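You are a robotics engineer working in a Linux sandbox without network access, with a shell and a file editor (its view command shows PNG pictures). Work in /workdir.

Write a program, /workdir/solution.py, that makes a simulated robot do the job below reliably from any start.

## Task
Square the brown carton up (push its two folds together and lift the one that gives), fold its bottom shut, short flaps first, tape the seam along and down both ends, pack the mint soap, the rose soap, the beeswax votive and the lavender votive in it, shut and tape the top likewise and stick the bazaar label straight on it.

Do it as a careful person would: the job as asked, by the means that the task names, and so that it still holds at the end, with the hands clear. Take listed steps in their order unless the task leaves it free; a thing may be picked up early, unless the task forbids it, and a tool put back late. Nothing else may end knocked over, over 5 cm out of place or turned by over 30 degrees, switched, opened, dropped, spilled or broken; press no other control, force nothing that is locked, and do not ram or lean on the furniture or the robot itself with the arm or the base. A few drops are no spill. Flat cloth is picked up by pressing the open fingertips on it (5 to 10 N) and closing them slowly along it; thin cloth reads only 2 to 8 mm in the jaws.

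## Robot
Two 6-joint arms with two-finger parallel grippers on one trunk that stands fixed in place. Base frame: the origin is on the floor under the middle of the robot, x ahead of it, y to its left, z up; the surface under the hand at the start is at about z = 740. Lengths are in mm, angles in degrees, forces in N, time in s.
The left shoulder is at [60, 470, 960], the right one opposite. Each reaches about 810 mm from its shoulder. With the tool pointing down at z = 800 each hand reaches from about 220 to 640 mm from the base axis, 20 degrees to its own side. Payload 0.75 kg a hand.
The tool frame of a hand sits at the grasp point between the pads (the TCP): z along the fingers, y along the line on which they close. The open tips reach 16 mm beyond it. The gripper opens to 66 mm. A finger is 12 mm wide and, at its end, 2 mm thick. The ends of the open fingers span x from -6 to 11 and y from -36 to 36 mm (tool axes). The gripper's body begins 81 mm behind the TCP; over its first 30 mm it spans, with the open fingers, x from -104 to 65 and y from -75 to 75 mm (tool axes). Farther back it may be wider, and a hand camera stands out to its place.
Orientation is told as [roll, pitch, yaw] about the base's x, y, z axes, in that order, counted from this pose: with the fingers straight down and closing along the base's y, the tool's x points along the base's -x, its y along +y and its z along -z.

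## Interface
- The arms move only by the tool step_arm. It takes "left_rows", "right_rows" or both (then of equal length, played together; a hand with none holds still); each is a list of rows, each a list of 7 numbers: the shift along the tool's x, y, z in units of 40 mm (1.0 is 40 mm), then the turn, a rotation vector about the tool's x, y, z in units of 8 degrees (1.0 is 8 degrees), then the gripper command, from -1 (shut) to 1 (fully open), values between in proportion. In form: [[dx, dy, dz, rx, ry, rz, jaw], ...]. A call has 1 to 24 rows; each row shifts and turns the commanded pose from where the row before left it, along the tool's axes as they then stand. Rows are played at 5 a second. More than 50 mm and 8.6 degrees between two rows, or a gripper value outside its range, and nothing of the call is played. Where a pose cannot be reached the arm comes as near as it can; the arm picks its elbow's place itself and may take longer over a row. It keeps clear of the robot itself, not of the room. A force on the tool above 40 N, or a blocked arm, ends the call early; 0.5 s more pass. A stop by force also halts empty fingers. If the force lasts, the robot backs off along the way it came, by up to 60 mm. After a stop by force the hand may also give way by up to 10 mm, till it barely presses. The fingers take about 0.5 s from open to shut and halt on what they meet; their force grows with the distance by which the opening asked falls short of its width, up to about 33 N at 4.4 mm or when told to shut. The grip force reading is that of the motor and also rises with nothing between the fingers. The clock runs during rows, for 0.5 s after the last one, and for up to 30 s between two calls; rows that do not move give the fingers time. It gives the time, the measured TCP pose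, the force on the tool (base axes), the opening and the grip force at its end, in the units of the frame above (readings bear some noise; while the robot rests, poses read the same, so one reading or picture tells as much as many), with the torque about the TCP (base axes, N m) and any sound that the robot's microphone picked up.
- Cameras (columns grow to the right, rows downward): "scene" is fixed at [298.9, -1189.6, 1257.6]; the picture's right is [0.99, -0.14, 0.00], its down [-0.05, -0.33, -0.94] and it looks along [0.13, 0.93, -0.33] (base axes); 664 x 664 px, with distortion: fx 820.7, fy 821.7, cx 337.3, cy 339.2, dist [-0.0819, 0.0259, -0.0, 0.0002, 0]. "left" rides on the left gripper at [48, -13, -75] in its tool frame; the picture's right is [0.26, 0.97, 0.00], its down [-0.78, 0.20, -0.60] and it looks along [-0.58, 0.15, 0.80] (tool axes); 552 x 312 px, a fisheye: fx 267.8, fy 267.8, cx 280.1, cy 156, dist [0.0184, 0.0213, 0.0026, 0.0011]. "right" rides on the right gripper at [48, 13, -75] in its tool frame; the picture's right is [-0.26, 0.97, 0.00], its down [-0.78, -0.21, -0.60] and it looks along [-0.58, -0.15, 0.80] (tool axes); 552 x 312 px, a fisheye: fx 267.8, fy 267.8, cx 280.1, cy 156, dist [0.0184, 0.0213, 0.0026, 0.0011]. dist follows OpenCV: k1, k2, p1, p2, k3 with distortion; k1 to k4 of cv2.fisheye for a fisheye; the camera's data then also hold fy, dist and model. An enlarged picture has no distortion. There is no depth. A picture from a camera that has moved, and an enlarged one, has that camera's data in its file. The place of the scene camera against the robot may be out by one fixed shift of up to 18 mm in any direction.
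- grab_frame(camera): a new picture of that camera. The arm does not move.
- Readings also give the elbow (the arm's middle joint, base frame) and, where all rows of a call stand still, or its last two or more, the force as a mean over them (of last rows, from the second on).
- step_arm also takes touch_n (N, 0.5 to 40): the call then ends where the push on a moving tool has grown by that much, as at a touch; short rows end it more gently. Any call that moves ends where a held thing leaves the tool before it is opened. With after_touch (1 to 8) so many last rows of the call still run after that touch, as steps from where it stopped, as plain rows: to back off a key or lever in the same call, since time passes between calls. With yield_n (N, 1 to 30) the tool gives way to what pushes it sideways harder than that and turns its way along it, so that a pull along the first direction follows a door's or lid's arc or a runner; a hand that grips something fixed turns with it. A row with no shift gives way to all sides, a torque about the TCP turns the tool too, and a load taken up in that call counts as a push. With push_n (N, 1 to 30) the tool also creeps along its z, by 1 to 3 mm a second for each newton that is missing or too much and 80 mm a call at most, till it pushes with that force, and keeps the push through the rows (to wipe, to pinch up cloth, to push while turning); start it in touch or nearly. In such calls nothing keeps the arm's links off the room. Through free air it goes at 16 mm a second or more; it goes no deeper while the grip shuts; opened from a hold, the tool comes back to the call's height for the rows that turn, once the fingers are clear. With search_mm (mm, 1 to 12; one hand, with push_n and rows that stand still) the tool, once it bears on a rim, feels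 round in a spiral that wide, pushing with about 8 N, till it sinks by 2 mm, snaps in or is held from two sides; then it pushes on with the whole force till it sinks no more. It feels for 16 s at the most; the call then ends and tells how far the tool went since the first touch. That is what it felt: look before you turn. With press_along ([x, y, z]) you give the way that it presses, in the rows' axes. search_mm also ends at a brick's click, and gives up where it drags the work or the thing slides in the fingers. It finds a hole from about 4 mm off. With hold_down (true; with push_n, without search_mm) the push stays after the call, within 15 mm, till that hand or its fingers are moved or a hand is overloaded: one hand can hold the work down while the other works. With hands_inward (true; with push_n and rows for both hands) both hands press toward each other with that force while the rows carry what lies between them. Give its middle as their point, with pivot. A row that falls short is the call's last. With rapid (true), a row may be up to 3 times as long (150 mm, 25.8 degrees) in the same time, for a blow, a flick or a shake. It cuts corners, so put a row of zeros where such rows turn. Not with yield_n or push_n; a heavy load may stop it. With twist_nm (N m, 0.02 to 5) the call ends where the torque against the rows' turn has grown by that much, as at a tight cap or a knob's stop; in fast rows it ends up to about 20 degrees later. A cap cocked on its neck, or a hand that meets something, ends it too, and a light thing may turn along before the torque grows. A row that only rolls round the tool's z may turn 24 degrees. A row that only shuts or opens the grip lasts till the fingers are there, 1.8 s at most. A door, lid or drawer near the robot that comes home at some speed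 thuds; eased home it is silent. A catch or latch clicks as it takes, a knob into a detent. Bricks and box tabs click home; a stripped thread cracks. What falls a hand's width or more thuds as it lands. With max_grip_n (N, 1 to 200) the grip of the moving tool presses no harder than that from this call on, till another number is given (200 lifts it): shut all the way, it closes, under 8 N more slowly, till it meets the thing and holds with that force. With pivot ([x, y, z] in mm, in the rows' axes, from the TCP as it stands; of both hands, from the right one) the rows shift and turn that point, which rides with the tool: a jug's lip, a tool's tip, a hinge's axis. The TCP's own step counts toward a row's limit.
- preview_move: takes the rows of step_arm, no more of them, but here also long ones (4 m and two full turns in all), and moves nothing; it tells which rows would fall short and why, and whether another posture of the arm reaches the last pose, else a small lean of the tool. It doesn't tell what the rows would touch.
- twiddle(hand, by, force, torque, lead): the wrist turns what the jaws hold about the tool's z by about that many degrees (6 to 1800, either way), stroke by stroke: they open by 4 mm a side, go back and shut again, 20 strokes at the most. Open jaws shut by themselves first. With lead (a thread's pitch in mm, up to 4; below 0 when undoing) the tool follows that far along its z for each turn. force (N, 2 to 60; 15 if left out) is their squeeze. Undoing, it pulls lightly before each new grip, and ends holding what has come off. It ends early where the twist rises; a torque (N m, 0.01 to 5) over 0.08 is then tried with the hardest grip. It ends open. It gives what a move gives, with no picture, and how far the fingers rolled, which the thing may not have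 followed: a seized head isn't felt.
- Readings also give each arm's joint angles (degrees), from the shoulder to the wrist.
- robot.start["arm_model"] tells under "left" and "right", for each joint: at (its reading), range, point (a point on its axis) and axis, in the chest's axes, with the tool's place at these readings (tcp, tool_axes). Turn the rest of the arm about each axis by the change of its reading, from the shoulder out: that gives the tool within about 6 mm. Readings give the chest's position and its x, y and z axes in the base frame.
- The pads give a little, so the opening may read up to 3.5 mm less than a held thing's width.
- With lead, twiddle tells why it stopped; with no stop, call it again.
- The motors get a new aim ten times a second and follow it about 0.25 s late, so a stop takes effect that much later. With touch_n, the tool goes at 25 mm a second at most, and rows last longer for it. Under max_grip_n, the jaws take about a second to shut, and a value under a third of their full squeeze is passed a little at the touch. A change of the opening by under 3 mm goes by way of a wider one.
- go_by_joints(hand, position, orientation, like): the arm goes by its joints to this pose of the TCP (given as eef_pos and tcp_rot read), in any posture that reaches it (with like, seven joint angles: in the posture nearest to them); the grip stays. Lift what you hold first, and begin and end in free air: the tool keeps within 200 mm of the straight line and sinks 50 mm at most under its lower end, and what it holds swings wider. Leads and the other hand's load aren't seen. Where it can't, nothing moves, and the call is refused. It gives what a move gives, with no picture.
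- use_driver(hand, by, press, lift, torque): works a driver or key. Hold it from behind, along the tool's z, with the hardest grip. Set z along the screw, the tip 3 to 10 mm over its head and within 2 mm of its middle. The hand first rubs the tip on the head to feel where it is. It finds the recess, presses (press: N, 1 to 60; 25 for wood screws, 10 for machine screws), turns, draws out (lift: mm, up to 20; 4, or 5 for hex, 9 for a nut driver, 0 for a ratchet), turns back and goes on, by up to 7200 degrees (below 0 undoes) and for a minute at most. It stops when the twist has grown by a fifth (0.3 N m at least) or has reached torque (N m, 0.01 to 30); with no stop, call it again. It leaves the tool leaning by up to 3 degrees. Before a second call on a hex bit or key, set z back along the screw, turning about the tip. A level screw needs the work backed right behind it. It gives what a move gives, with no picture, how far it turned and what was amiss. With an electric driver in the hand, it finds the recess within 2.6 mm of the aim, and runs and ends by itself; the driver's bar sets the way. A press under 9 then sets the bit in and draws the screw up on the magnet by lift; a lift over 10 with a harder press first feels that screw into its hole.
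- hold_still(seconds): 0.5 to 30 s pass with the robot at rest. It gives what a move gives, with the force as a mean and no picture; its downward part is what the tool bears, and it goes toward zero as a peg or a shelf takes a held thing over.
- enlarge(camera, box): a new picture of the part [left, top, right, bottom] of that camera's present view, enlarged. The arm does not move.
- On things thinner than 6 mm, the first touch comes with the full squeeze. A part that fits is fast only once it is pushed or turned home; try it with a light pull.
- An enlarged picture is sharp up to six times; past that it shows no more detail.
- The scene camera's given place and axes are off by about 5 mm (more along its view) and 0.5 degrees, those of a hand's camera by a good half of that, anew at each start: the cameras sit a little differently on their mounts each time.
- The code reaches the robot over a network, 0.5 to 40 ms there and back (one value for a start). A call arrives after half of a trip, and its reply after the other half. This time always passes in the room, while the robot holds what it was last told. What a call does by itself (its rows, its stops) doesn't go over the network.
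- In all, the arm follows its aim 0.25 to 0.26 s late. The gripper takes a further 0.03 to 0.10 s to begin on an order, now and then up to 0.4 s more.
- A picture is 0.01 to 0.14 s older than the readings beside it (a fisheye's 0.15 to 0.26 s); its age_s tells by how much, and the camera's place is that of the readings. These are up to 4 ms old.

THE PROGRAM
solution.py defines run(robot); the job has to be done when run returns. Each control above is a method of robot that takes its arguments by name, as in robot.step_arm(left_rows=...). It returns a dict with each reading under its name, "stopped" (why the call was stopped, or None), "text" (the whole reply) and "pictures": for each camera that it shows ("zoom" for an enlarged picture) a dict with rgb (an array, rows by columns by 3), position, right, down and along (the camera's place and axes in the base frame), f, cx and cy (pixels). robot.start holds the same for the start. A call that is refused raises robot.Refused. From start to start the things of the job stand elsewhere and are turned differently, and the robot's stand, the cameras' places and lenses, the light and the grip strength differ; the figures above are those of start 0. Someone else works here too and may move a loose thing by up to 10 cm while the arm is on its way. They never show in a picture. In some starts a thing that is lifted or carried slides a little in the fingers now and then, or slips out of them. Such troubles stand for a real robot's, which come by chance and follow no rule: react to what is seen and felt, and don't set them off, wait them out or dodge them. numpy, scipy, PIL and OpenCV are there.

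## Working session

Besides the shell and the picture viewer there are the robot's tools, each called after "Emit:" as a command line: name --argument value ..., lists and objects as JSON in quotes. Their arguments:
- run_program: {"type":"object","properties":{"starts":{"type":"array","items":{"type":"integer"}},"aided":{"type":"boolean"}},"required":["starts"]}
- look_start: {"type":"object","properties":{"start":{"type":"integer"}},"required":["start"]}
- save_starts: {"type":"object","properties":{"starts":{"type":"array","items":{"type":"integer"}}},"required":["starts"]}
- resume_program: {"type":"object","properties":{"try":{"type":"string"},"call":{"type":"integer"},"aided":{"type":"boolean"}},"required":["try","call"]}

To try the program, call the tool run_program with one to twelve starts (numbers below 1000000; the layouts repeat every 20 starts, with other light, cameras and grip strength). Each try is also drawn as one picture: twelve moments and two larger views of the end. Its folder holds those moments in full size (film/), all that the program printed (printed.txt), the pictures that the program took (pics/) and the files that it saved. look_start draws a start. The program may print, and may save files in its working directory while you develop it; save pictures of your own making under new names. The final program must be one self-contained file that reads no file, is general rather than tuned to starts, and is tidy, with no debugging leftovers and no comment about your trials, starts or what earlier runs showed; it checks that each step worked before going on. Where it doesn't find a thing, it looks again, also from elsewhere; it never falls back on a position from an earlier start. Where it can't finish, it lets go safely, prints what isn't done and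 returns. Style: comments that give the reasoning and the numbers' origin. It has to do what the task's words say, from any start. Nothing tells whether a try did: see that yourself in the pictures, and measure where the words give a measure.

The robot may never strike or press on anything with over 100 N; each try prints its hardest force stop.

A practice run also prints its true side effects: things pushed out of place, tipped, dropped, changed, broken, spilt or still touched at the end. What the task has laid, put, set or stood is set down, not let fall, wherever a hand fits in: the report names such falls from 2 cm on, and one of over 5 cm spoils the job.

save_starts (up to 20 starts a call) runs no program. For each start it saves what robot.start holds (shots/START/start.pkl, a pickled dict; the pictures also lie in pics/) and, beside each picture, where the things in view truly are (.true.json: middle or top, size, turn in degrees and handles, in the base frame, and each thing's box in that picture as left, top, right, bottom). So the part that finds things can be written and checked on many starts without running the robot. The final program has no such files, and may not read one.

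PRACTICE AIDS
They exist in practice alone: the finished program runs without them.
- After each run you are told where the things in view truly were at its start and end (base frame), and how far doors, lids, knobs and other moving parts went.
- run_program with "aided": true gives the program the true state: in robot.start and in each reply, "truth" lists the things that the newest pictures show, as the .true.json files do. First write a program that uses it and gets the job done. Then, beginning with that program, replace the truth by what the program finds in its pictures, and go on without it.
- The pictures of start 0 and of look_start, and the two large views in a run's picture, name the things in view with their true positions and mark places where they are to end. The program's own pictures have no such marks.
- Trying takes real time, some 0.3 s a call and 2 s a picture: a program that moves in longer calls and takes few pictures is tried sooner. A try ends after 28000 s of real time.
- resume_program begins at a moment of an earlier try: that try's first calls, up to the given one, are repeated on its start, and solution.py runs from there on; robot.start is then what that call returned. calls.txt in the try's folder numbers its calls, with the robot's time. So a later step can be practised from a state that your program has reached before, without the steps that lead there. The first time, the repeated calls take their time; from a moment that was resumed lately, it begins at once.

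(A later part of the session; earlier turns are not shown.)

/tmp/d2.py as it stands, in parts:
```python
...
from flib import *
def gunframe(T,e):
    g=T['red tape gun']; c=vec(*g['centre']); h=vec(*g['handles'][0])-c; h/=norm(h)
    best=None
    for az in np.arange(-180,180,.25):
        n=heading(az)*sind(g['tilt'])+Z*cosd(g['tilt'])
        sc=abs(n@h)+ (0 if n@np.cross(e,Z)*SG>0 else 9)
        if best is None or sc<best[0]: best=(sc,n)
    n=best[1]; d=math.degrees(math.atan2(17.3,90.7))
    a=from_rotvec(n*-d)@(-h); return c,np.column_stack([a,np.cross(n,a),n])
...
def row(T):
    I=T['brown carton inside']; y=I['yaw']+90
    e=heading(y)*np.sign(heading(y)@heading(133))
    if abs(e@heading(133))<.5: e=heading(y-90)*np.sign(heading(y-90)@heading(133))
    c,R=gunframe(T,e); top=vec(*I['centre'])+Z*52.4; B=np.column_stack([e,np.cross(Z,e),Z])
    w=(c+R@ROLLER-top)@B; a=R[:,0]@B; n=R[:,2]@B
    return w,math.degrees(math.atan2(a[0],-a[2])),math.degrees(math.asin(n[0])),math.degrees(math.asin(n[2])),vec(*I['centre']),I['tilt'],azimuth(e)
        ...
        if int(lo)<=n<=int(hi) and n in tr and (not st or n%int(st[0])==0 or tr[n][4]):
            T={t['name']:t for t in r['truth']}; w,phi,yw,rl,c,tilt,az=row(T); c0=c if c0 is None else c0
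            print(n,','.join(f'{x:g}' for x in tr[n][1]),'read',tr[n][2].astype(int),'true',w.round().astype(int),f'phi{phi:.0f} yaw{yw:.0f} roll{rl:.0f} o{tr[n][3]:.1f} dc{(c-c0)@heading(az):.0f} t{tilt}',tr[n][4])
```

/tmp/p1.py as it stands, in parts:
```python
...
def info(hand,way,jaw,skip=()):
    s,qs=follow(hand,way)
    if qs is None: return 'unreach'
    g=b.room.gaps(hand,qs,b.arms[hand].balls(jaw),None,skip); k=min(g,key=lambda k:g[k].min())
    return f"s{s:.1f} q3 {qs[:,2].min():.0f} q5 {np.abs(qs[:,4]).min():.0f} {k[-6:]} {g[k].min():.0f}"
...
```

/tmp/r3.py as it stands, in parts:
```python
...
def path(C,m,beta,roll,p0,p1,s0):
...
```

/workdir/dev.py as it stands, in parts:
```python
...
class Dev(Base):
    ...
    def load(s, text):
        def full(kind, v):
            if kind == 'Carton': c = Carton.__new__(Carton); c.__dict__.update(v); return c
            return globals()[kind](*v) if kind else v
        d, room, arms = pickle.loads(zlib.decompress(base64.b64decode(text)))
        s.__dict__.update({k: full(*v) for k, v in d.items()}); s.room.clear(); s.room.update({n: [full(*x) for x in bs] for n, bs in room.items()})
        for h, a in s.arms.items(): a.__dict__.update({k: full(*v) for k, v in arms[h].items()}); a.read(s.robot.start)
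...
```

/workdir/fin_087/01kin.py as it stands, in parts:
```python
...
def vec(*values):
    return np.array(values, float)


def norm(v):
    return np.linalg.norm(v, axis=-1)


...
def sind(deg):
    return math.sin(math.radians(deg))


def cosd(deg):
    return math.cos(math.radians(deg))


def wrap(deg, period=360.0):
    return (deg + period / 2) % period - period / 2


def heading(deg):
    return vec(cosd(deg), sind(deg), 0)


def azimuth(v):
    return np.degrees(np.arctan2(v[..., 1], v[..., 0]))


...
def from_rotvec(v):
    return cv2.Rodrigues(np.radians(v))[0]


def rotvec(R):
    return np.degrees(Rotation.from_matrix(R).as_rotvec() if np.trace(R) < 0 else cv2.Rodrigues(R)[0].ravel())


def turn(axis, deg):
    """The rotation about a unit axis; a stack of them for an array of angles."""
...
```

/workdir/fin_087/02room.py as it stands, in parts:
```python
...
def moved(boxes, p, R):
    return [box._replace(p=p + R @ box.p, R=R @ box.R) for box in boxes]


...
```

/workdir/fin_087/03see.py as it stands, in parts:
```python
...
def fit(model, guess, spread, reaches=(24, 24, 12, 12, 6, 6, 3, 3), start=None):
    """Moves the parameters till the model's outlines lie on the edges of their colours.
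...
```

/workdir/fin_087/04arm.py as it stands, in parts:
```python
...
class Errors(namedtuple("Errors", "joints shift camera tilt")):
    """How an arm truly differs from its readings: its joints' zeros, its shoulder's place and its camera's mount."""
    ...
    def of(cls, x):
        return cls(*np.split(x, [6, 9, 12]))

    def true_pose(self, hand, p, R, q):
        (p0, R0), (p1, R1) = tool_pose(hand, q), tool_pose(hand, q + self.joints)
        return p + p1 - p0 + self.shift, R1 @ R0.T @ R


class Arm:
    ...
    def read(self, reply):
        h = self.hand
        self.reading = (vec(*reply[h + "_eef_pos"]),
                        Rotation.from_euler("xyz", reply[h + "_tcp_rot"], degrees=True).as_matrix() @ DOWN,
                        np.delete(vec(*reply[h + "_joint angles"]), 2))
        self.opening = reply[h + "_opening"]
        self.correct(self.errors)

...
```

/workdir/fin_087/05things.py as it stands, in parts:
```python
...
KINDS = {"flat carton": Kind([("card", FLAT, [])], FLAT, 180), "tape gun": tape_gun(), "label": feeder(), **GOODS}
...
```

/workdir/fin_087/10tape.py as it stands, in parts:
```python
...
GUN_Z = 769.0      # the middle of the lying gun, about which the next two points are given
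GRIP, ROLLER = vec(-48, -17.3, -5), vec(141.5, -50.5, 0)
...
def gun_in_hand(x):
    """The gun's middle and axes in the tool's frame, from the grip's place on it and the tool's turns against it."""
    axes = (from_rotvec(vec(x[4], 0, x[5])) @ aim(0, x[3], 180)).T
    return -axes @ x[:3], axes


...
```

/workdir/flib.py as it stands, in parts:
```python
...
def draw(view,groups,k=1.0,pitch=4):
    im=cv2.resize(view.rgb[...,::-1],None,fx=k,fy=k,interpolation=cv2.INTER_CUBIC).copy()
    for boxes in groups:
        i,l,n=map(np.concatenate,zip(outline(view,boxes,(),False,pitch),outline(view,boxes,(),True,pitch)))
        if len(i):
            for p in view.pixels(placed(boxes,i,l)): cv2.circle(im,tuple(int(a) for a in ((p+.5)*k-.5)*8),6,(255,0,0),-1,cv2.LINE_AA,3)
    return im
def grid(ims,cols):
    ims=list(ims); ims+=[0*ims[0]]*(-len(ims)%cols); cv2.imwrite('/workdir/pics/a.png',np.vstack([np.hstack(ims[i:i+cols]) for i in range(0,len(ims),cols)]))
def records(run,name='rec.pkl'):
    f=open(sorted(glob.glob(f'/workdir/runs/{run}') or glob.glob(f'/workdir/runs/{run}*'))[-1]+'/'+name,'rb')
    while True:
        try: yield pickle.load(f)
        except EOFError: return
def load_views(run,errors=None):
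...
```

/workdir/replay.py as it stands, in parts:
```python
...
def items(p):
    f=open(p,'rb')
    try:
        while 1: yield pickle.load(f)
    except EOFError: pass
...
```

```bash
cd /workdir && cat > /tmp/d3.py <<'E'
import sys; sys.path.insert(0,'/workdir')
from flib import *
for n,name,k,r in records('087_start7'):
    if n in (795,900):
        for t in r['truth']: 
            if 'carton' in t['name']: print(n,{a:b for a,b in t.items() if a not in('box','axis','range','pivot')})
E
python3 /tmp/d3.py
```

```text
795 {'name': 'brown carton', 'centre': [451.0, -141.0, 792.0], 'size': [220.0, 101.0, 4.0], 'yaw': -46.0, 'tilt': 90, 'foot_top_z': [742.0, 843.0]}
795 {'name': 'brown carton inside', 'top': [396.0, -194.0, 748.0], 'size': [208.0, 138.0], 'yaw': -46.0}
795 {'name': 'brown carton left top flap', 'centre': [348.0, -142.0, 839.0], 'handles': [[370.0, -163.0, 839.0]], 'moves': 'turns', 'now': 90.2, 'shut_open': [90.0, 0.0]}
795 {'name': 'brown carton front top flap', 'centre': [424.0, -167.0, 843.0], 'handles': [[402.0, -188.0, 843.0]], 'moves': 'turns', 'now': 90.3, 'shut_open': [90.0, 0.0]}
795 {'name': 'brown carton back top flap', 'centre': [373.0, -225.0, 843.0], 'handles': [[394.0, -204.0, 843.0]], 'moves': 'turns', 'now': 90.3, 'shut_open': [90.0, 0.0]}
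795 {'name': 'brown carton left wall', 'centre': [320.0, -116.0, 792.0], 'moves': 'turns', 'now': 87.6, 'shut_open': [90.0, 0.0]}
795 {'name': 'brown carton left bottom flap', 'centre': [348.0, -142.0, 745.0], 'handles': [[353.0, -180.0, 745.0]], 'moves': 'turns', 'now': 89.7, 'shut_open': [90.0, 0.0]}
795 {'name': 'brown carton back wall', 'centre': [345.0, -252.0, 792.0], 'moves': 'turns', 'now': 92.4, 'shut_open': [90.0, 0.0]}
795 {'name': 'brown carton front bottom flap', 'centre': [424.0, -167.0, 742.0], 'handles': [[378.0, -162.0, 742.0]], 'moves': 'turns', 'now': 90.0, 'shut_open': [90.0, 0.0]}
795 {'name': 'brown carton right top flap', 'centre': [448.0, -250.0, 839.0], 'handles': [[427.0, -230.0, 839.0]], 'moves': 'turns', 'now': 90.2, 'shut_open': [90.0, 0.0]}
900 {'name': 'brown carton', 'centre': [451.0, -142.0, 792.0], 'size': [220.0, 101.0, 4.0], 'yaw': -46.0, 'tilt': 90, 'foot_top_z': [742.0, 843.0]}
900 {'name': 'brown carton inside', 'top': [396.0, -195.0, 748.0], 'size': [208.0, 138.0], 'yaw': -46.0}
900 {'name': 'brown carton left top flap', 'centre': [348.0, -143.0, 839.0], 'handles': [[370.0, -164.0, 839.0]], 'moves': 'turns', 'now': 90.2, 'shut_open': [90.0, 0.0]}
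900 {'name': 'brown carton front top flap', 'centre': [424.0, -168.0, 843.0], 'handles': [[403.0, -189.0, 843.0]], 'moves': 'turns', 'now': 90.3, 'shut_open': [90.0, 0.0]}
900 {'name': 'brown carton left wall', 'centre': [320.0, -117.0, 792.0], 'moves': 'turns', 'now': 87.6, 'shut_open': [90.0, 0.0]}
900 {'name': 'brown carton back top flap', 'centre': [373.0, -226.0, 843.0], 'handles': [[394.0, -206.0, 843.0]], 'moves': 'turns', 'now': 90.3, 'shut_open': [90.0, 0.0]}
900 {'name': 'brown carton left bottom flap', 'centre': [348.0, -143.0, 745.0], 'handles': [[353.0, -181.0, 745.0]], 'moves': 'turns', 'now': 89.7, 'shut_open': [90.0, 0.0]}
900 {'name': 'brown carton back wall', 'centre': [345.0, -253.0, 792.0], 'moves': 'turns', 'now': 92.4, 'shut_open': [90.0, 0.0]}
900 {'name': 'brown carton front bottom flap', 'centre': [424.0, -168.0, 742.0], 'handles': [[378.0, -163.0, 742.0]], 'moves': 'turns', 'now': 90.1, 'shut_open': [90.0, 0.0]}
900 {'name': 'brown carton right top flap', 'centre': [448.0, -251.0, 839.0], 'handles': [[427.0, -231.0, 839.0]], 'moves': 'turns', 'now': 90.3, 'shut_open': [90.0, 0.0]}
```

```bash
cd /workdir && python3 - <<'E'
s=open('/tmp/d2.py').read()
s=s.replace("I=T['brown carton inside']; y=I['yaw']+90","W=T['brown carton']; y=W['yaw']+90; o=heading(y); o=o*np.sign(o@(vec(*W['centre'])-vec(400,-195,0))); I=dict(centre=vec(*W['centre'])-o*76.7,tilt=W['tilt'])")
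s=s.replace("T={t['name']:t for t in r['truth']};","T.update({t['name']:t for t in r['truth']});").replace("c0=None\n","c0=None; T={}\n")
open('/tmp/d2.py','w').write(s)
E
python3 /tmp/d2.py 087_start7:794:835:3 087_start7:897:943:3
```

```text
== 087_start7:794:835:3
795 -122,-52,15,4.25 read [-130   -2  -55] true [-176  -50  -60] phi7 yaw68 roll5 o21.9 dc0 t90 
798 -122,-52,15,8 read [-122   -2  -55] true [-129   17  -56] phi11 yaw-1 roll5 o22.8 dc0 t90 
801 -122,-52,15,11.75 read [-111   -3  -55] true [-133   34  -58] phi7 yaw-16 roll5 o23.3 dc0 t90 
804 -122,-10,12,14.25 read [-107   -3  -16] true [-132   27  -18] phi2 yaw-12 roll6 o23.7 dc0 t90 
807 -122,0,10,14.25 read [-106   -4   -5] true [-130   24   -7] phi0 yaw-10 roll6 o23.7 dc0 t90 
810 -122,9,10,14.25 read [-100   -7    9] true [-124   28    8] phi1 yaw-12 roll7 o23.7 dc0 t90 
813 0,5,-15,1,4 read [ 3 -4 11] true [11 26 13] phi-13 yaw-1 roll6 o21.9 dc0 t90 
822 100,6,-60,1,2 read [98  3  9] true [102  33  12] phi-61 yaw5 roll7 o22.0 dc0 t90 
825 122,-8,-62,-3 read [118   5 -16] true [126  37 -17] phi-58 yaw8 roll6 o21.9 dc0 t90 
828 122,-8,-62,-6.75 read [116   6 -17] true [124  37 -17] phi-58 yaw9 roll6 o21.9 dc0 t90 
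831 122,-8,-62,-10.5 read [113   6 -18] true [124  37 -20] phi-57 yaw10 roll6 o22.0 dc0 t90 
834 122,-8,-62,-14.25 read [104   5 -19] true [125  44 -26] phi-53 yaw16 roll6 o22.3 dc0 t90 
== 087_start7:897:943:3
897 -122,-52,15,3 read [-129    3  -55] true [-128   13  -54] phi15 yaw-5 roll1 o21.7 dc0 t90 rip
900 -122,-52,15,6.75 read [-125    2  -56] true [-131   20  -58] phi12 yaw-12 roll1 o22.0 dc0 t90 
903 -122,-52,15,10.5 read [-118    2  -56] true [-130   15  -61] phi10 yaw-12 roll1 o22.6 dc0 t90 
905 -122,-52,15,13 read [-111    2  -56] true [-128    3  -64] phi7 yaw-3 roll1 o23.4 dc0 t90 rip
906 -122,-52,15,14.25 read [-111    2  -56] true [-128   13  -64] phi8 yaw-12 roll1 o23.4 dc0 t90 
907 -122,-10,12,14.25 read [-111    2  -17] true [-128    6  -23] phi4 yaw-9 roll1 o23.4 dc0 t90 rip, snap, rip
908 -122,-6,10,14.25 read [-110    0  -11] true [-128    3  -17] phi2 yaw-7 roll1 o23.4 dc0 t90 rip
909 -122,-3,10,14.25 read [-110    2   -8] true [-128    1  -14] phi2 yaw-4 roll1 o23.4 dc0 t90 
912 -122,6,10,14.25 read [-110    2    0] true [-128    1   -6] phi2 yaw-4 roll1 o23.4 dc0 t90 
914 -122,12,10,14.25 read [-103   -2   13] true [-122   -4    7] phi3 yaw-4 roll0 o23.4 dc0 t90 rip
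915 -122,15,10,14.25 read [-78  -6  21] true [-77   5  19] phi13 yaw-12 roll0 o21.6 dc0 t90 
917 0,5,-15,1,4 read [-7 -5 14] true [-5  0 12] phi-15 yaw1 roll0 o21.8 dc0 t90 rip, rip, rip
922 88,6,-60,0,2 read [87 -2 13] true [84  2 11] phi-61 yaw2 roll0 o21.8 dc0 t90 rip, rip
924 92,6,-60,1,2 read [89 -2 13] true [87  2 10] phi-61 yaw2 roll0 o21.8 dc0 t90 
926 100,6,-60,1,2 read [97 -1 12] true [94  2 12] phi-61 yaw2 roll0 o21.9 dc0 t90 rip
927 104,6,-60,1,2 read [102  -1  12] true [98  5 12] phi-61 yaw3 roll0 o21.9 dc0 t90 
930 116,6,-60,1,2 read [112  -2  11] true [109   1  12] phi-61 yaw2 roll0 o21.9 dc0 t90 
933 122,-8,-62,-3 read [125  -1 -14] true [123   2 -17] phi-59 yaw3 roll-2 o21.8 dc0 t90 
936 122,-8,-62,-6.75 read [123  -1 -15] true [126   1 -23] phi-56 yaw4 roll-2 o22.2 dc0 t90 rip
939 122,-8,-62,-10.5 read [116  -1 -17] true [125   5 -29] phi-53 yaw7 roll-2 o22.6 dc0 t90 
942 122,-8,-62,-14.25 read [105   0 -18] true [126  16 -37] phi-49 yaw15 roll-2 o23.6 dc0 t90 
943 122,-52,-62,-14.25 read [101   3 -60] true [127  26 -81] phi-48 yaw19 roll-1 o24.1 dc0 t90 snap
```

```bash
cd /workdir && python3 - <<'E'
s=open('/tmp/d2.py').read()
a=s.index('def gunframe'); b=s.index('SG=-1')
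s=s[:a]+'''from scipy.optimize import least_squares
HP=vec(-92.0,-19.0,0)
def gunframe(T,e):
    g=T['red tape gun']; c=vec(*g['centre']); h=vec(*g['handles'][0])-c
    def fr(x):
        nose,back=e*sind(x[0])-Z*cosd(x[0]),-e*cosd(x[0])-Z*sind(x[0])
        return from_rotvec(Z*x[1]+e*x[2])@np.column_stack([nose,back,np.cross(nose,back)])
    def res(x):
        R=fr(x); a=R[:,0]; zs=np.abs(R[2])@vec(153.5,62.5,29)
        return np.r_[(R@HP-h)/.5,wrap(azimuth(a)-g['yaw'])/(.4+.3/max(norm(a[:2]),.01)),(math.degrees(math.acos(abs(R[2,2])))-g['tilt'])/.35,x[1]/10]
    x=min((least_squares(res,[p,0,r]) for p in (10,-50) for r in (-2,2)),key=lambda f:f.cost).x
    return c,fr(x)
'''+s[b:]
open('/tmp/d2.py','w').write(s)
E
cat > /tmp/d4.py <<'E'
import sys; sys.path.insert(0,'/tmp'); from d2 import *
for run in sys.argv[1:]:
    tr={t[0]:t for t in pickle.load(open(f'/workdir/runs/{run}/tape.pkl','rb'))}; T={}; line=''; prev=None; lines=[]
    for n,name,k,r in records(run):
        T.update({t['name']:t for t in r.get('truth') or []})
        if n in tr:
            m=tr[n][1]; tag={(-122,-52,15,3):'w0',(-122,-10,12):'w1',(0,5,-15):'mid',(92,6,-60):'end',(122,-8,-62,-3):'f0',(122,-8,-62,-8):'f8',(122,-52,-62):'f1'}
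            tag=tag.get(tuple(m[:4])) or tag.get(tuple(m[:3]))
            if tag:
                w,phi,yw,rl,c,tilt,az=row(T)
                if tag=='w0': line=f'{run[9:]}:{n} '
                line+=f'{tag} {w[0]:.0f},{w[1]:.0f},{w[2]:.0f}(d{w[2]-tr[n][2][2]:.0f}) p{phi:.0f} '+(f'y{yw:.0f} r{rl:.0f} ' if tag in('mid','f1') else '')+'| '
                if tag=='f1': print(line,tr[n][4])
E
python3 /tmp/d4.py 087_start{0,2,4,5,7,9,12,14,18}
```

```text
0:320 w0 -126,5,-55(d1) p16 | w1 -127,-0,-20(d-6) p6 | mid 2,2,12(d-3) p-13 y1 r-0 | end 83,5,9(d0) p-61 | f0 125,6,-22(d-5) p-57 | f8 125,5,-27(d-9) p-55 | f1 125,4,-78(d-17) p-51 y4 r-0 |  rip
0:853 w0 -127,-2,-53(d2) p15 | w1 -129,3,-18(d-4) p5 | mid 12,5,12(d-1) p-11 y-1 r0 | end 93,4,10(d-1) p-59 | f0 126,13,-19(d-5) p-57 | f8 125,13,-22(d-6) p-55 | f1 125,16,-79(d-17) p-50 y6 r1 |  
0:950 w0 -127,-2,-53(d3) p15 | w1 -126,-2,-19(d-4) p6 | mid 10,6,12(d-0) p-11 y-2 r1 | end 91,16,11(d1) p-60 | f0 126,18,-20(d-5) p-57 | f8 125,19,-22(d-6) p-56 | f1 128,31,-79(d-16) p-50 y13 r2 |  
2:364 w0 -126,2,-52(d2) p15 | w1 -130,12,-21(d-7) p3 | mid 8,9,13(d-1) p-12 y0 r1 | end 85,10,10(d2) p-62 | f0 124,12,-22(d-5) p-58 | f8 127,11,-28(d-12) p-55 | f1 126,10,-82(d-21) p-50 y5 r0 |  rip
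2:879 w0 -126,3,-55(d1) p15 | w1 -128,6,-22(d-7) p3 | mid 2,1,12(d-2) p-15 y1 r0 | end 85,8,11(d5) p-63 | f0 126,8,-25(d-6) p-58 | f8 126,7,-32(d-12) p-55 | f1 127,11,-88(d-21) p-50 y5 r-0 |  rip, snap, rip, rip
2:981 w0 -127,-0,-52(d1) p15 | w1 -131,5,-22(d-7) p3 | mid 3,10,12(d-2) p-13 y1 r2 | end 83,12,10(d1) p-62 | f0 125,13,-22(d-5) p-58 | f8 125,11,-32(d-14) p-54 | f1 127,17,-87(d-21) p-50 y5 r-0 |  rip, snap, rip, rip
4:381 w0 -127,2,-53(d0) p14 | w1 -132,14,-22(d-9) p1 | mid 8,14,12(d-4) p-13 y-2 r1 | end 84,13,9(d-2) p-61 | f0 126,14,-32(d-11) p-56 | f8 124,15,-37(d-18) p-53 | f1 126,17,-81(d-20) p-51 y3 r0 |  
4:482 w0 -127,2,-51(d1) p14 | w1 -131,12,-16(d-7) p1 | mid 13,11,13(d-2) p-12 y1 r1 | end 92,12,10(d-1) p-60 | f0 125,16,-18(d-6) p-58 | f8 126,15,-26(d-14) p-54 | f1 126,14,-75(d-18) p-51 y3 r0 |  rip
4:952 w0 -126,2,-59(d-2) p13 | w1 -127,7,-23(d-9) p3 | mid -1,7,12(d-5) p-15 y-0 r1 | end 82,6,11(d7) p-64 | f0 126,7,-29(d-10) p-57 | f8 127,6,-41(d-20) p-53 | f1 127,7,-85(d-20) p-52 y6 r0 |  snap, rip
4:1055 w0 -126,-0,-51(d6) p16 | w1 -130,7,-19(d-4) p4 | mid 8,5,12(d-1) p-11 y1 r0 | end 89,15,9(d-2) p-59 | f0 126,19,-20(d-8) p-57 | f8 126,22,-24(d-11) p-54 | f1 130,33,-82(d-26) p-47 y18 r1 |  snap
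5:334 w0 -128,3,-56(d-1) p13 | w1 -131,11,-24(d-9) p2 | mid -2,6,12(d-2) p-15 y-1 r1 | end 86,11,11(d7) p-63 | f0 124,9,-23(d-4) p-59 | f8 125,9,-31(d-13) p-55 | f1 127,12,-87(d-22) p-50 y8 r0 |  rip
5:910 w0 -127,6,-57(d0) p13 | w1 -130,19,-23(d-8) p2 | mid -5,9,12(d-0) p-16 y1 r2 | end 87,12,10(d4) p-62 | f0 126,14,-22(d-5) p-58 | f8 126,9,-30(d-14) p-54 | f1 130,24,-87(d-25) p-48 y13 r0 |  
5:1045 w0 -127,4,-55(d0) p14 | w1 -130,13,-23(d-7) p2 | mid 3,8,12(d-1) p-14 y-0 r2 | end 93,17,9(d2) p-60 | f0 125,16,-20(d-4) p-58 | f8 126,14,-27(d-10) p-55 | f1 127,32,-84(d-23) p-48 y17 r-0 |  
7:327 w0 -126,1,-54(d2) p16 | w1 -128,2,-22(d-7) p5 | mid 8,2,12(d-3) p-13 y-1 r-0 | end 92,1,10(d-1) p-60 | f0 125,4,-20(d-5) p-58 | f8 125,5,-22(d-7) p-57 | f1 125,4,-83(d-19) p-51 y5 r-0 |  rip
7:794 w0 -127,30,-48(d7) p15 | w1 -131,29,-17(d-1) p2 | mid 13,26,14(d3) p-12 y-1 r6 | end 95,33,11(d1) p-60 | f0 128,37,-19(d-3) p-57 | f8 124,37,-19(d-1) p-57 | f1 128,53,-74(d-10) p-51 y19 r7 |  
7:897 w0 -126,7,-53(d2) p15 | w1 -126,6,-22(d-5) p5 | mid -2,-0,12(d-2) p-14 y1 r0 | end 88,2,9(d-4) p-60 | f0 125,4,-18(d-4) p-58 | f8 126,5,-25(d-10) p-55 | f1 129,27,-82(d-22) p-47 y19 r-0 |  snap
9:396 w0 -127,1,-54(d1) p15 | w1 -132,13,-21(d-9) p2 | mid -2,10,12(d-2) p-14 y-0 r2 | end 85,10,10(d3) p-61 | f0 126,14,-23(d-5) p-57 | f8 127,10,-36(d-17) p-52 | f1 129,18,-87(d-25) p-48 y10 r0 |  
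9:491 w0 -126,1,-53(d0) p15 | w1 -131,13,-19(d-9) p2 | mid 4,8,12(d-3) p-13 y-1 r1 | end 88,12,9(d1) p-60 | f0 126,9,-20(d-5) p-57 | f8 125,9,-28(d-13) p-54 | f1 132,21,-86(d-27) p-47 y12 r-0 |  
12:310 w0 -128,-8,-49(d1) p14 | w1 -128,-3,-15(d-6) p5 | mid 5,4,12(d-3) p-14 y-4 r0 | end 88,6,10(d0) p-61 | f0 125,7,-20(d-5) p-58 | f8 125,7,-25(d-10) p-56 | f1 127,5,-80(d-19) p-51 y4 r0 |  rip
12:769 w0 -126,0,-54(d1) p15 | w1 -128,-1,-23(d-5) p5 | mid 2,3,12(d-2) p-13 y-0 r0 | end 83,8,10(d2) p-62 | f0 125,9,-26(d-7) p-58 | f8 125,8,-33(d-13) p-55 | f1 126,9,-83(d-17) p-51 y5 r0 |  rip, snap, rip
12:874 w0 -125,-2,-55(d1) p15 | w1 -125,0,-19(d-5) p5 | mid 6,5,12(d-3) p-13 y0 r-0 | end 87,13,10(d1) p-62 | f0 126,14,-22(d-6) p-58 | f8 126,13,-28(d-11) p-55 | f1 127,12,-82(d-17) p-51 y5 r0 |  rip, snap, rip
14:349 w0 -126,-0,-53(d3) p15 | w1 -128,-3,-19(d-6) p5 | mid 3,4,12(d-2) p-13 y-2 r-0 | end 86,6,9(d0) p-61 | f0 126,9,-21(d-5) p-58 | f8 126,8,-26(d-9) p-55 | f1 127,7,-80(d-17) p-51 y2 r0 |  rip
14:824 w0 -124,-2,-53(d2) p15 | w1 -125,-4,-19(d-5) p5 | mid 3,-1,12(d-1) p-13 y0 r0 | end 89,5,10(d2) p-61 | f0 127,5,-19(d-2) p-59 | f8 128,4,-25(d-8) p-56 | f1 127,3,-79(d-15) p-52 y4 r0 |  rip, snap, rip
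14:940 w0 -124,-2,-51(d2) p15 | w1 -125,-5,-18(d-5) p5 | mid 7,3,12(d-2) p-13 y-1 r-0 | end 90,9,9(d1) p-61 | f0 128,10,-20(d-4) p-58 | f8 128,10,-27(d-9) p-55 | f1 127,9,-81(d-16) p-51 y5 r-0 |  rip, snap, rip
18:398 w0 -127,-0,-51(d1) p14 | w1 -131,10,-19(d-8) p1 | mid 8,10,12(d-3) p-13 y-2 r1 | end 89,7,9(d0) p-61 | f0 124,10,-21(d-5) p-58 | f8 126,8,-27(d-12) p-55 | f1 126,9,-83(d-21) p-50 y6 r0 |  rip
18:840 w0 -127,4,-54(d3) p15 | w1 -130,8,-23(d-6) p3 | mid -3,4,12(d-1) p-15 y-2 r1 | end 84,17,11(d5) p-63 | f0 125,21,-24(d-4) p-58 | f8 125,22,-30(d-9) p-56 | f1 127,41,-86(d-22) p-48 y19 r3 |  snap
18:942 w0 -127,2,-57(d2) p14 | w1 -129,12,-24(d-6) p2 | mid 3,6,12(d-2) p-14 y-0 r1 | end 81,5,10(d2) p-63 | f0 125,18,-27(d-6) p-58 | f8 127,19,-37(d-14) p-54 | f1 128,31,-92(d-26) p-48 y15 r1 |  
```

```bash
cd /workdir && cat fin/03see.py | sed -n 95,267p
```

```text
# ---------------------------------------------------------------- fitting outlines to pictures

SQUARE = np.array([(1, 1), (-1, 1), (-1, -1), (1, -1)], float)
CIRCLE = np.array([(cosd(a), sind(a)) for a in np.arange(0, 360, 22.5)]) * 1.01
Fit = namedtuple("Fit", "x share count doubt")


def faces(box):
    """A box's cross-section, and the normals and distances of its faces: the sides, then top and bottom."""
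    corners = (CIRCLE if box.round else SQUARE) * box.half[:2]
    normals = np.cross(np.roll(corners, -1, 0) @ [X, Y] - corners @ [X, Y], Z)
    normals /= norm(normals)[:, None]
    return corners, np.vstack([normals, Z, -Z]), np.r_[(normals[:, :2] * corners).sum(1), box.half[2], box.half[2]]


def first_hit(boxes, eye, points):
    """Where the lines from the eye through the points first meet a box: 1 is at the point, inf is nowhere."""
    found = np.full(points.shape[:-1], np.inf)
    for box in boxes:
        _, normals, distances = faces(box)
        rate = (points - eye) @ box.R @ normals.T
        t = (distances - normals @ box.R.T @ (eye - box.p)) / np.where(np.abs(rate) < 1e-9, 1e-9, rate)
        enter, leave = np.where(rate < 0, t, 0).max(-1), np.where(rate > 0, t, np.inf).min(-1)
        found = np.where(enter < leave, np.minimum(found, enter), found)
    return found


def placed(boxes, index, local):
    places, axes = np.array([box.p for box in boxes]), np.array([box.R for box in boxes])
    return places[index] + np.einsum("nij,nj->ni", axes[index], local)


def outline(view, boxes, screens=(), inner=False, pitch=6.0):
    """Points about pitch pixels apart on the outline of the boxes, where no screen hides it.

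    With inner, they lie instead on the edges at which one box stands in front of another.
    Gives each point's box, its place in that box's frame, and the outward direction in the picture.
    """
    index, local, along = [np.zeros(0, int)], [np.zeros((0, 3))], [np.zeros((0, 3))]
    for i, box in enumerate(boxes):
        corners, normals, distances = faces(box)
        facing = normals @ box.R.T @ (view.p - box.p) > distances
        sides, step = facing[:-2], pitch * norm(view.p - box.p) / view.f[0]
        top, bottom = (corners @ [X, Y] + Z * z for z in (box.half[2], -box.half[2]))
        # An edge is on the outline where just one of its two faces is turned to the camera.
        seen = np.r_[sides != facing[-2], sides != facing[-1], sides != np.roll(sides, 1)]
        starts = np.vstack([top, bottom, bottom])[seen]
        runs = np.vstack([np.roll(top, -1, 0), np.roll(bottom, -1, 0), top])[seen] - starts
        counts = (norm(runs) / step + 0.75).astype(int)
        edge = np.repeat(np.arange(len(runs)), counts)
        t = (np.arange(len(edge)) - (np.cumsum(counts) - counts)[edge] + 0.5) / counts[edge]
        index.append(np.full(len(edge), i))
        local.append(starts[edge] + runs[edge] * t[:, None])
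        along.append(runs[edge] @ box.R.T)
    index, local, along = map(np.concatenate, (index, local, along))
    points = placed(boxes, index, local)
    sight = points - view.p
    out = np.cross(along, sight)      # one pixel outward
    out *= (np.sign((out * (points - placed(boxes, index, 0 * local))).sum(1))
            * norm(sight) / view.f[0] / np.maximum(norm(out), 1e-9))[:, None]
    beside = first_hit(boxes, view.p, points + out * vec(0.4, 3)[:, None, None])
    keep = (np.isfinite(beside) & (beside > 1 + 10 / norm(sight)) if inner else np.isinf(beside)).all(0)
    keep &= (first_hit(screens, view.p, points + out * vec(-3, 3)[:, None, None]) > 0.99).all(0)
    keep &= sight @ view.R[:, 2] > 0.3 * norm(sight)
    pixels = view.pixels(points)
    normal = (view.pixels(points + along / 100) - pixels)[:, ::-1] * (1, -1)
    normal *= (np.sign(((view.pixels(points + out) - pixels) * normal).sum(1)) / np.maximum(norm(normal), 1e-9))[:, None]
    return index[keep], local[keep], normal[keep]


def edges(image, pixels, normals, reach, either_way):
    """How far out along each normal the image drops most steeply, and by how much (NaN where it is hidden)."""
    steps, n = np.arange(-reach - 3, reach + 4), 2 * reach + 1
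    values = sample(image, pixels[:, None] + normals[:, None] * steps[:, None])
    drop = sum(w * (values[:, 3 - k:3 - k + n] - values[:, 3 + k:3 + k + n]) for k, w in ((1, 0.4), (2, 0.4), (3, 0.2)))
    hidden, drop = np.isnan(drop[:, reach]), np.nan_to_num(np.tanh(np.abs(drop)) if either_way else drop)
    best = np.argmax(drop * (1 - 0.5 * (steps[3:-3] / (reach + 1)) ** 2), 1).clip(1, n - 2)
    a, b, c = (drop[np.arange(len(drop)), best + k] for k in (-1, 0, 1))
    return best - reach + np.clip((c - a) / np.maximum(2 * (2 * b - a - c), 1e-6), -1, 1), np.where(hidden, np.nan, b)


def fit(model, guess, spread, reaches=(24, 24, 12, 12, 6, 6, 3, 3), start=None):
    """Moves the parameters till the model's outlines lie on the edges of their colours.

    model(parameters) lists (view, colour, boxes, screens); spread is how far each parameter may well lie from
    the guess. Each pass seeks edges within its reach in pixels. Also gives the share of the visible outline
    that ends on an edge, the number of such points, and each parameter's standard error.
    """
    guess, spread = vec(*guess), vec(*spread)
    x = vec(*(guess if start is None else start))
    for reach in reaches:
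        marks, visible = {}, 0
        for i, (view, colour, boxes, screens) in enumerate(model(x)):
            index, local, normal = outline(view, boxes, screens, colour == "shade")
            if len(index):
                pixels = view.pixels(placed(boxes, index, local))
                offset, drop = edges(view.colour(colour), pixels, normal, reach, colour == "shade")
                good = drop > 0.2
                visible += np.isfinite(drop).sum()
                if good.any():
                    marks[i] = [a[good] for a in (index, local, normal, (pixels * normal).sum(1) + offset, drop)]
        if not marks:
            return Fit(x, 0.0, 0, spread)

        def misses(parameters):
            parts = model(parameters)
            return np.concatenate([(parts[i][0].pixels(placed(parts[i][2], index, local)) * normal).sum(1) - goal
                                   for i, (index, local, normal, goal, _) in marks.items()])

        miss, strength = misses(x), ramp(np.concatenate([mark[4] for mark in marks.values()]), 0, 0.6)
        slope = np.column_stack([(misses(x + nudge) - miss) * 50 for nudge in np.diag(spread / 50)])
        step = np.zeros(len(x))
        for scale in reach * vec(1, 0.6, 0.4, 0.3, 0.3):
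            # Far misses count little; and as neighbours err together, each counts as good to half the reach.
            weight = strength / (1 + ((miss + slope @ step) / scale) ** 2) ** 2 / (reach / 2) ** 2
            firmness = slope.T @ (slope * weight[:, None]) + np.eye(len(x))
            step = -np.linalg.solve(firmness, slope.T @ (weight * miss) + (x - guess) / spread)
        x = x + step * spread
    count = int((np.abs(miss + slope @ step) < 1.5).sum())
    return Fit(x, min(1.0, count / max(visible, 1)), count, np.sqrt(np.diag(np.linalg.inv(firmness))) * spread)


def mottle(view, boxes, centre):
    """How far the picture is from showing card of one brightness on each box, and none beside them."""
    span, sight = np.arange(-170, 171, 3.0), (centre - view.p) / norm(centre - view.p)
    across = np.cross(sight, Z) / norm(sight[:2])
    points = centre + np.stack(np.meshgrid(span, span), -1) @ [across, np.cross(sight, across)]
    shade, card = view.sample("shade", points), view.sample("card", points)
    hits = [np.full(shade.shape, 1e9)] + [first_hit([box], view.p, points) for box in boxes]
    shown = np.where(np.isnan(shade), -1, np.argmin(hits, 0))
    faces_cost = sum((np.minimum(np.abs(shade[on] - np.median(shade[on])), 1) + (1 - card[on]) / 2).sum()
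                     for on in (shown == i for i in range(1, len(hits))) if on.any())
    return (card[shown == 0].sum() + faces_cost) / shade.size


CELL = 5.0      # the maps of the table, over all that the arms can reach, have cells this wide
CELLS = np.stack(np.meshgrid(np.arange(150, 850, CELL), np.arange(-800, 500, CELL), indexing="ij"), -1) @ [X, Y]


def chart(views, colour, z):
    """A map of where the views show a colour at height z, and of where they show anything."""
    total, seen = np.zeros((2, *CELLS.shape[:2]), np.float32)
    for view in views:
        match = view.sample(colour, CELLS + Z * z)
        # Near, steep views count most.
        weight = np.isfinite(match) * ((view.p[2] - z) / norm(CELLS + Z * z - view.p) ** 2 * 300) ** 3
        total += weight * np.nan_to_num(match)
        seen += weight
    return total / (seen + 1e-3), seen / (seen + 1e-3)


def search(views, parts, yaws, near=None, within=150.0):
    """(score, x, y, yaw) where coloured parts, given about the origin, best match the table's maps.

    A part scores by how much more of its colour lies on it than in a 20 mm band round it.
    """
    span = CELL * np.arange(-50, 51)
    grid = np.stack(np.meshgrid(span, span, indexing="ij"), -1) @ [X, Y]
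    heights = [np.mean([box.p[2] + np.abs(box.R[2]) @ box.half for box in boxes]) for _, boxes, _ in parts]
    maps = [chart(views, colour, z) for (colour, _, _), z in zip(parts, heights)]
    allowed = True if near is None else norm(CELLS - level(near, 0)) < within
    best = (-math.inf, 0.0, 0.0, 0.0)
    for yaw in yaws:
        score = 0.0
        for (_, boxes, _), (match, seen) in zip(parts, maps):
            gaps = np.min([box_gaps(box, grid + Z * box.p[2]) for box in moved(boxes, NIL, turn(Z, yaw))], 0)
            for sign, stencil in ((1, gaps < 1), (-1, (gaps > 5) & (gaps < 25))):
                sums = [cv2.filter2D(a, -1, np.float32(stencil / stencil.sum()), borderType=cv2.BORDER_CONSTANT)
                        for a in (match, seen)]
                score = score + (sign * sums[0] - 0.3 * (1 - sums[1])) / len(parts)
        cell = np.unravel_index(np.argmax(np.where(allowed, score, -9)), score.shape)
        best = max(best, (float(score[cell]), *CELLS[cell][:2], float(yaw)))
    return best
```

```bash
cd /workdir && cat > /tmp/d5.py <<'E'
import sys; sys.path.insert(0,'/tmp'); from d2 import *
def armof(v):
    rd,op,er=v.info['arms']['right']; return Errors.of(er).true_pose('right',*rd)
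def gmodel(v):
    at,axes=armof(v)
    def model(x):
        p,R=gun_in_hand(x); p,R=at+axes@(p-R@Z*GUN_Z),axes@R
        return [(v,colour,moved(boxes,p,R),moved(screens,p,R)) for colour,boxes,screens in KINDS['tape gun'].parts]
    return model
def gunviews(run):
    return [v for v in load_views(run) if v.hand=='right' and 16<v.info['arms']['right'][1]<28 and v.info['truth'].get('red tape gun',{}).get('tilt',0)>70]
if __name__=='__main__':
  ims=[]; keep=[]
  for run in sys.argv[1:]:
    for v in gunviews(run):
        m=gmodel(v); f=fit(m,(*GRIP,53,0,0),(8,1,4,6,2,2)); at,axes=armof(v); p,R=gun_in_hand(f.x)
        c,G=gunframe(v.info['truth'],heading(133)); err=(c+G@ROLLER)-(at+axes@(p+R@ROLLER))
        print(run[9:],v.info['n'],f.x.round(1),round(f.share,2),f.count,'roller err',(err@turn(Z,133)).round(),'rot',rotvec((axes@R).T@G).round(1))
        keep.append((run,v.info))
        if v.info['n'] in (789,891,892,893,325) and run.endswith('7'): ims.append(draw(v,[g[2] for g in m(f.x)],1.2))
  pickle.dump(keep,open('/tmp/gunviews.pkl','wb'))
  if ims: grid(ims,2)
E
python3 /tmp/d5.py 087_start{7,4,18,0}
```

```text
7 325 [-48.4 -17.6  -7.6  50.   -0.3  -0.7] 0.56 45 roller err [  4. -15.   2.] rot [ 4.2  0.7 -1.9]
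7 789 [-43.6 -16.7  -1.3  48.6  -1.8  -1.4] 0.35 30 roller err [ 7. 22.  6.] rot [-3.7 -7.  -2.6]
7 892 [-42.4 -17.1  -8.3  43.7   1.3  -0.8] 0.67 53 roller err [ 6. -7.  2.] rot [ 0.7 -1.6 -2.2]
4 379 [-43.6 -17.1  -3.7  54.3   0.1  -0.4] 0.69 59 roller err [8. 3. 4.] rot [ 0.  -0.3 -0.9]
4 477 [-46.9 -17.5  -2.5  54.9  -0.1   0.1] 0.67 58 roller err [9. 4. 4.] rot [-1.4 -0.4 -1.2]
4 949 [-47.5 -18.   -3.   54.3  -0.1   0.3] 0.68 63 roller err [7. 2. 4.] rot [-0.1 -0.2 -0.7]
4 1053 [-51.2 -15.   -4.4  52.5  -0.8  -1.9] 0.59 61 roller err [10. -0.  7.] rot [ 0.4  0.4 -2.8]
18 393 [-46.7 -17.1  -6.   51.9  -0.3  -0.3] 0.63 56 roller err [3. 9. 3.] rot [-0.8 -0.1 -1.2]
18 837 [-46.3 -16.6  -2.8  46.9   0.1  -0.4] 0.66 54 roller err [4. 7. 4.] rot [ 2.5 -0.4 -1.6]
18 939 [-47.  -16.5  -3.   45.4   0.3  -0.6] 0.65 52 roller err [4. 8. 4.] rot [ 0.9 -0.4 -1.6]
0 316 [-46.5 -18.   -5.4  52.1   0.3  -0.3] 0.68 61 roller err [  3. -15.   2.] rot [16.   1.2 -1.8]
0 848 [-48.7 -15.8  -4.5  50.8  -0.6  -2. ] 0.63 59 roller err [ 8. -6.  5.] rot [11.3 -0.2 -3.5]
0 947 [-47.7 -15.7  -5.1  50.2  -0.3  -1.9] 0.53 50 roller err [ 8. -1.  5.] rot [ 4.4  0.5 -3.6]
```

View /workdir/pics/a.png

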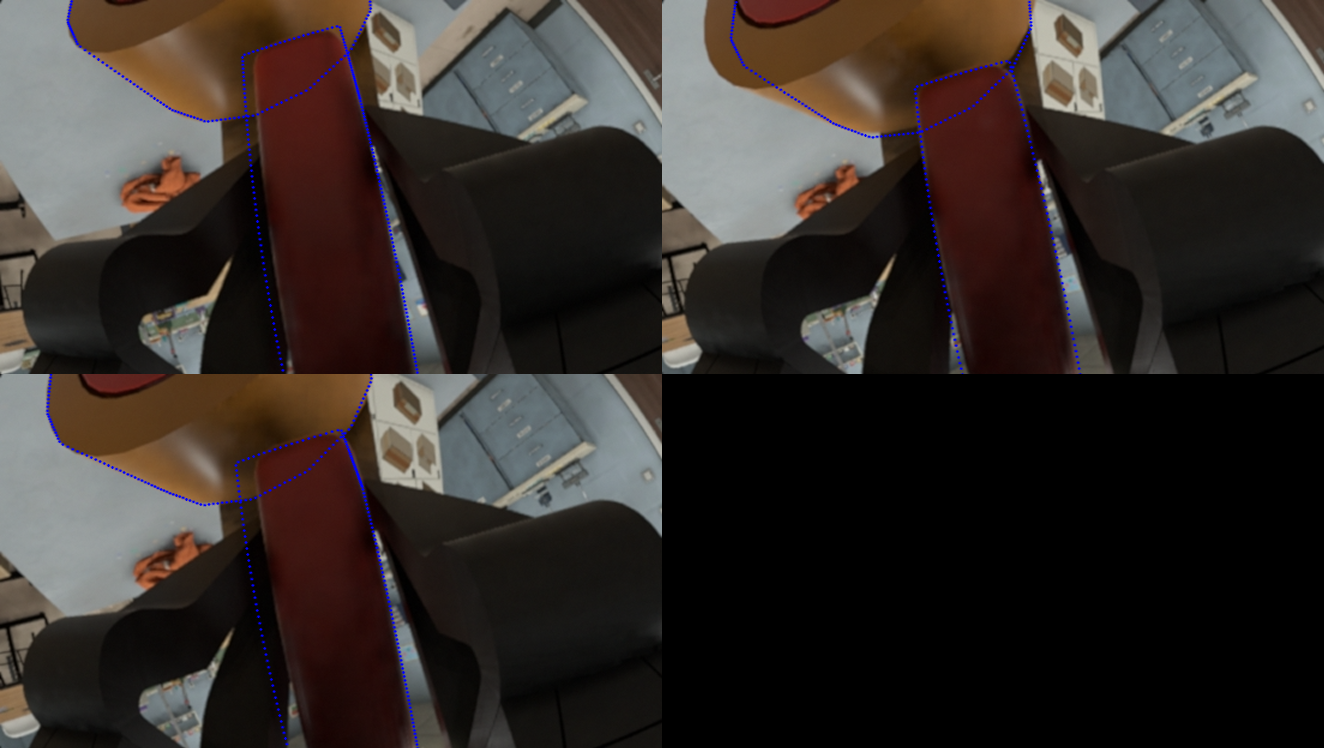

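```bash
cd /workdir
sed -n 1,94p fin/03see.py; grep -n "lay_strip\|see \[" runs/087_start0/log.txt | grep -A2 "lay_strip [TF]" | head -20
```

```text
# ---------------------------------------------------------------- pictures

# Hue, saturation and the play in hue of each colour, once the table's grey is made neutral.
COLOURS = {"card": (34, 0.43, 15), "green": (130, 0.26, 35), "pink": (338, 0.24, 24), "yellow": (48, 0.68, 14),
           "violet": (270, 0.30, 28), "red": (2, 0.62, 14), "tape": (30, 0.72, 9)}


def ramp(x, low, high):
    return np.clip((x - low) / (high - low), 0, 1)


class View:
    """A hand camera's fisheye picture: turns points of the base frame into pixels, and pixels into colours."""

    def __init__(self, picture, hand, read_p, read_R, read_q):
        self.hand, self.read = hand, (read_p, read_R, read_q)
        u, _, vt = np.linalg.svd(np.column_stack([picture["right"], picture["down"], picture["along"]]))
        self.p, self.R = vec(*picture["position"]), u @ vt
        self.mount = read_R.T @ (self.p - read_p), read_R.T @ self.R
        self.f, self.c = vec(picture["f"], picture["fy"]), vec(picture["cx"], picture["cy"])
        self.k = picture["dist"]
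        self.rgb = np.ascontiguousarray(picture["rgb"])
        # The nearly grey parts, mostly the table, tell the colour cast and the exposure.
        some = self.rgb[::4, ::4].reshape(-1, 3).astype(np.float32)
        some = some[(some.max(1) > 90) & (some.max(1) < 245) & (some.min(1) > 0.85 * some.max(1))]
        grey = np.median(some, 0) if len(some) > 200 else np.float32([170, 170, 170])
        self.hsv = cv2.split(cv2.cvtColor(self.rgb / grey, cv2.COLOR_RGB2HSV))
        self.blind = np.zeros(self.rgb.shape[:2], bool)
        self.maps = {}

    def corrected(self, errors):
        """The same picture, from where the camera truly was if its arm has those errors."""
        view = copy.copy(self)
        p, R = errors.true_pose(self.hand, *self.read)
        view.p, view.R = p + R @ (self.mount[0] + errors.camera), R @ from_rotvec(errors.tilt) @ self.mount[1]
        return view

    def pixels(self, points):
        c = (points - self.p) @ self.R
        r = np.maximum(norm(c[..., :2]), 1e-9)
        a = np.minimum(np.arctan2(r, c[..., 2]), 1.5)
        a = a * np.polyval([*self.k[::-1], 1], a * a)
        return c[..., :2] * (a / r)[..., None] * self.f + self.c

    def hide(self, centres, radii):
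        """Marks the robot's own black parts, which lie within those balls, as telling nothing."""
        cover = np.zeros(self.blind.shape, np.uint8)
        for pixel, distance, radius in zip(self.pixels(centres), norm(centres - self.p), radii + 9):
            if distance > radius:
                cv2.circle(cover, pixel.astype(int), int(self.f[0] * math.asin(radius / distance)), 1, -1)
        _, s, v = self.hsv
        black = cover & ((v < 0.22) | (v < 0.62) & (s < 0.27))
        self.blind |= cv2.dilate(black, np.ones((3, 3))) > 0

    def colour(self, name):
        """How well each pixel matches a colour, from 0 to 1; NaN where the robot is in the way."""
        if name not in self.maps:
            h, s, v = self.hsv
            if name == "black":
                match = ramp(v, 0.85, 0.5) * ramp(s, 0.45, 0.3)
            elif name == "white":
                match = ramp(v, 0.6, 1.35) * ramp(s, 0.3, 0.15)
            elif name == "shade":      # no match, but the brightness, in which a step of 8 % makes an edge
                match = 2.5 * np.log(v + 0.05)
            elif name == "table":
                match = ramp(np.abs(v - 1), 0.45, 0.3) * ramp(s, 0.15, 0.09)
            else:
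                hue, saturation, play = COLOURS[name]
                match = ramp(s / saturation, 0.25, 0.85) * np.exp(-(wrap(h - hue) / play) ** 4) * ramp(v, 0.12, 0.25)
                if name in ("green", "pink"):
                    match = self.with_glare(match * ramp(s, 0.6, 0.5))
            self.maps[name] = np.where(self.blind, np.nan, match).astype(np.float32)
        return self.maps[name]

    def with_glare(self, match):
        """Glare bleaches a soap's top, which still belongs to the coloured sides that it adjoins."""
        glare = ((self.rgb.max(2) > 250) | (self.hsv[2] > 1.35)) & (self.hsv[1] < 0.22)
        count, labels, stats, _ = cv2.connectedComponentsWithStats(np.uint8(glare))
        border = np.bincount(labels[cv2.dilate(np.uint8(match > 0.5), np.ones((3, 3))) > 0], minlength=count)
        adjoins = (border > np.sqrt(stats[:, cv2.CC_STAT_AREA])) & (np.arange(count) > 0)
        return np.maximum(match, adjoins[labels])

    def sample(self, name, points):
        """That colour's match at a grid of points."""
        return sample(self.colour(name), self.pixels(points))


def sample(image, pixels):
    pixels = pixels.astype(np.float32)
    return cv2.remap(image, pixels[..., 0], pixels[..., 1], cv2.INTER_LINEAR, borderValue=math.nan)


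32:    [368] lay_strip True 
33:   [388] see [ 398. -196.  134.   88.   92.   85.   93.   92.] 0.74 154
35:   [406] see [ 402. -201.  133.   93.   -1.   -4.    2.    3.] 0.83 191
--
99:    [898] lay_strip False 
100:   [918] see [ 393. -203.  133.   92.   89.   89.   95.   95.] 0.62 132
101:   [920] see [ 394. -203.  133.   92.   90.   88.   95.   94.] 0.59 176
--
109:    [994] lay_strip False 
110:   [1015] see [ 395. -205.  133.   92.   89.   88.   95.   93.] 0.63 138
111:   [1017] see [ 396. -205.  133.   92.   90.   86.   95.   93.] 0.59 175
```

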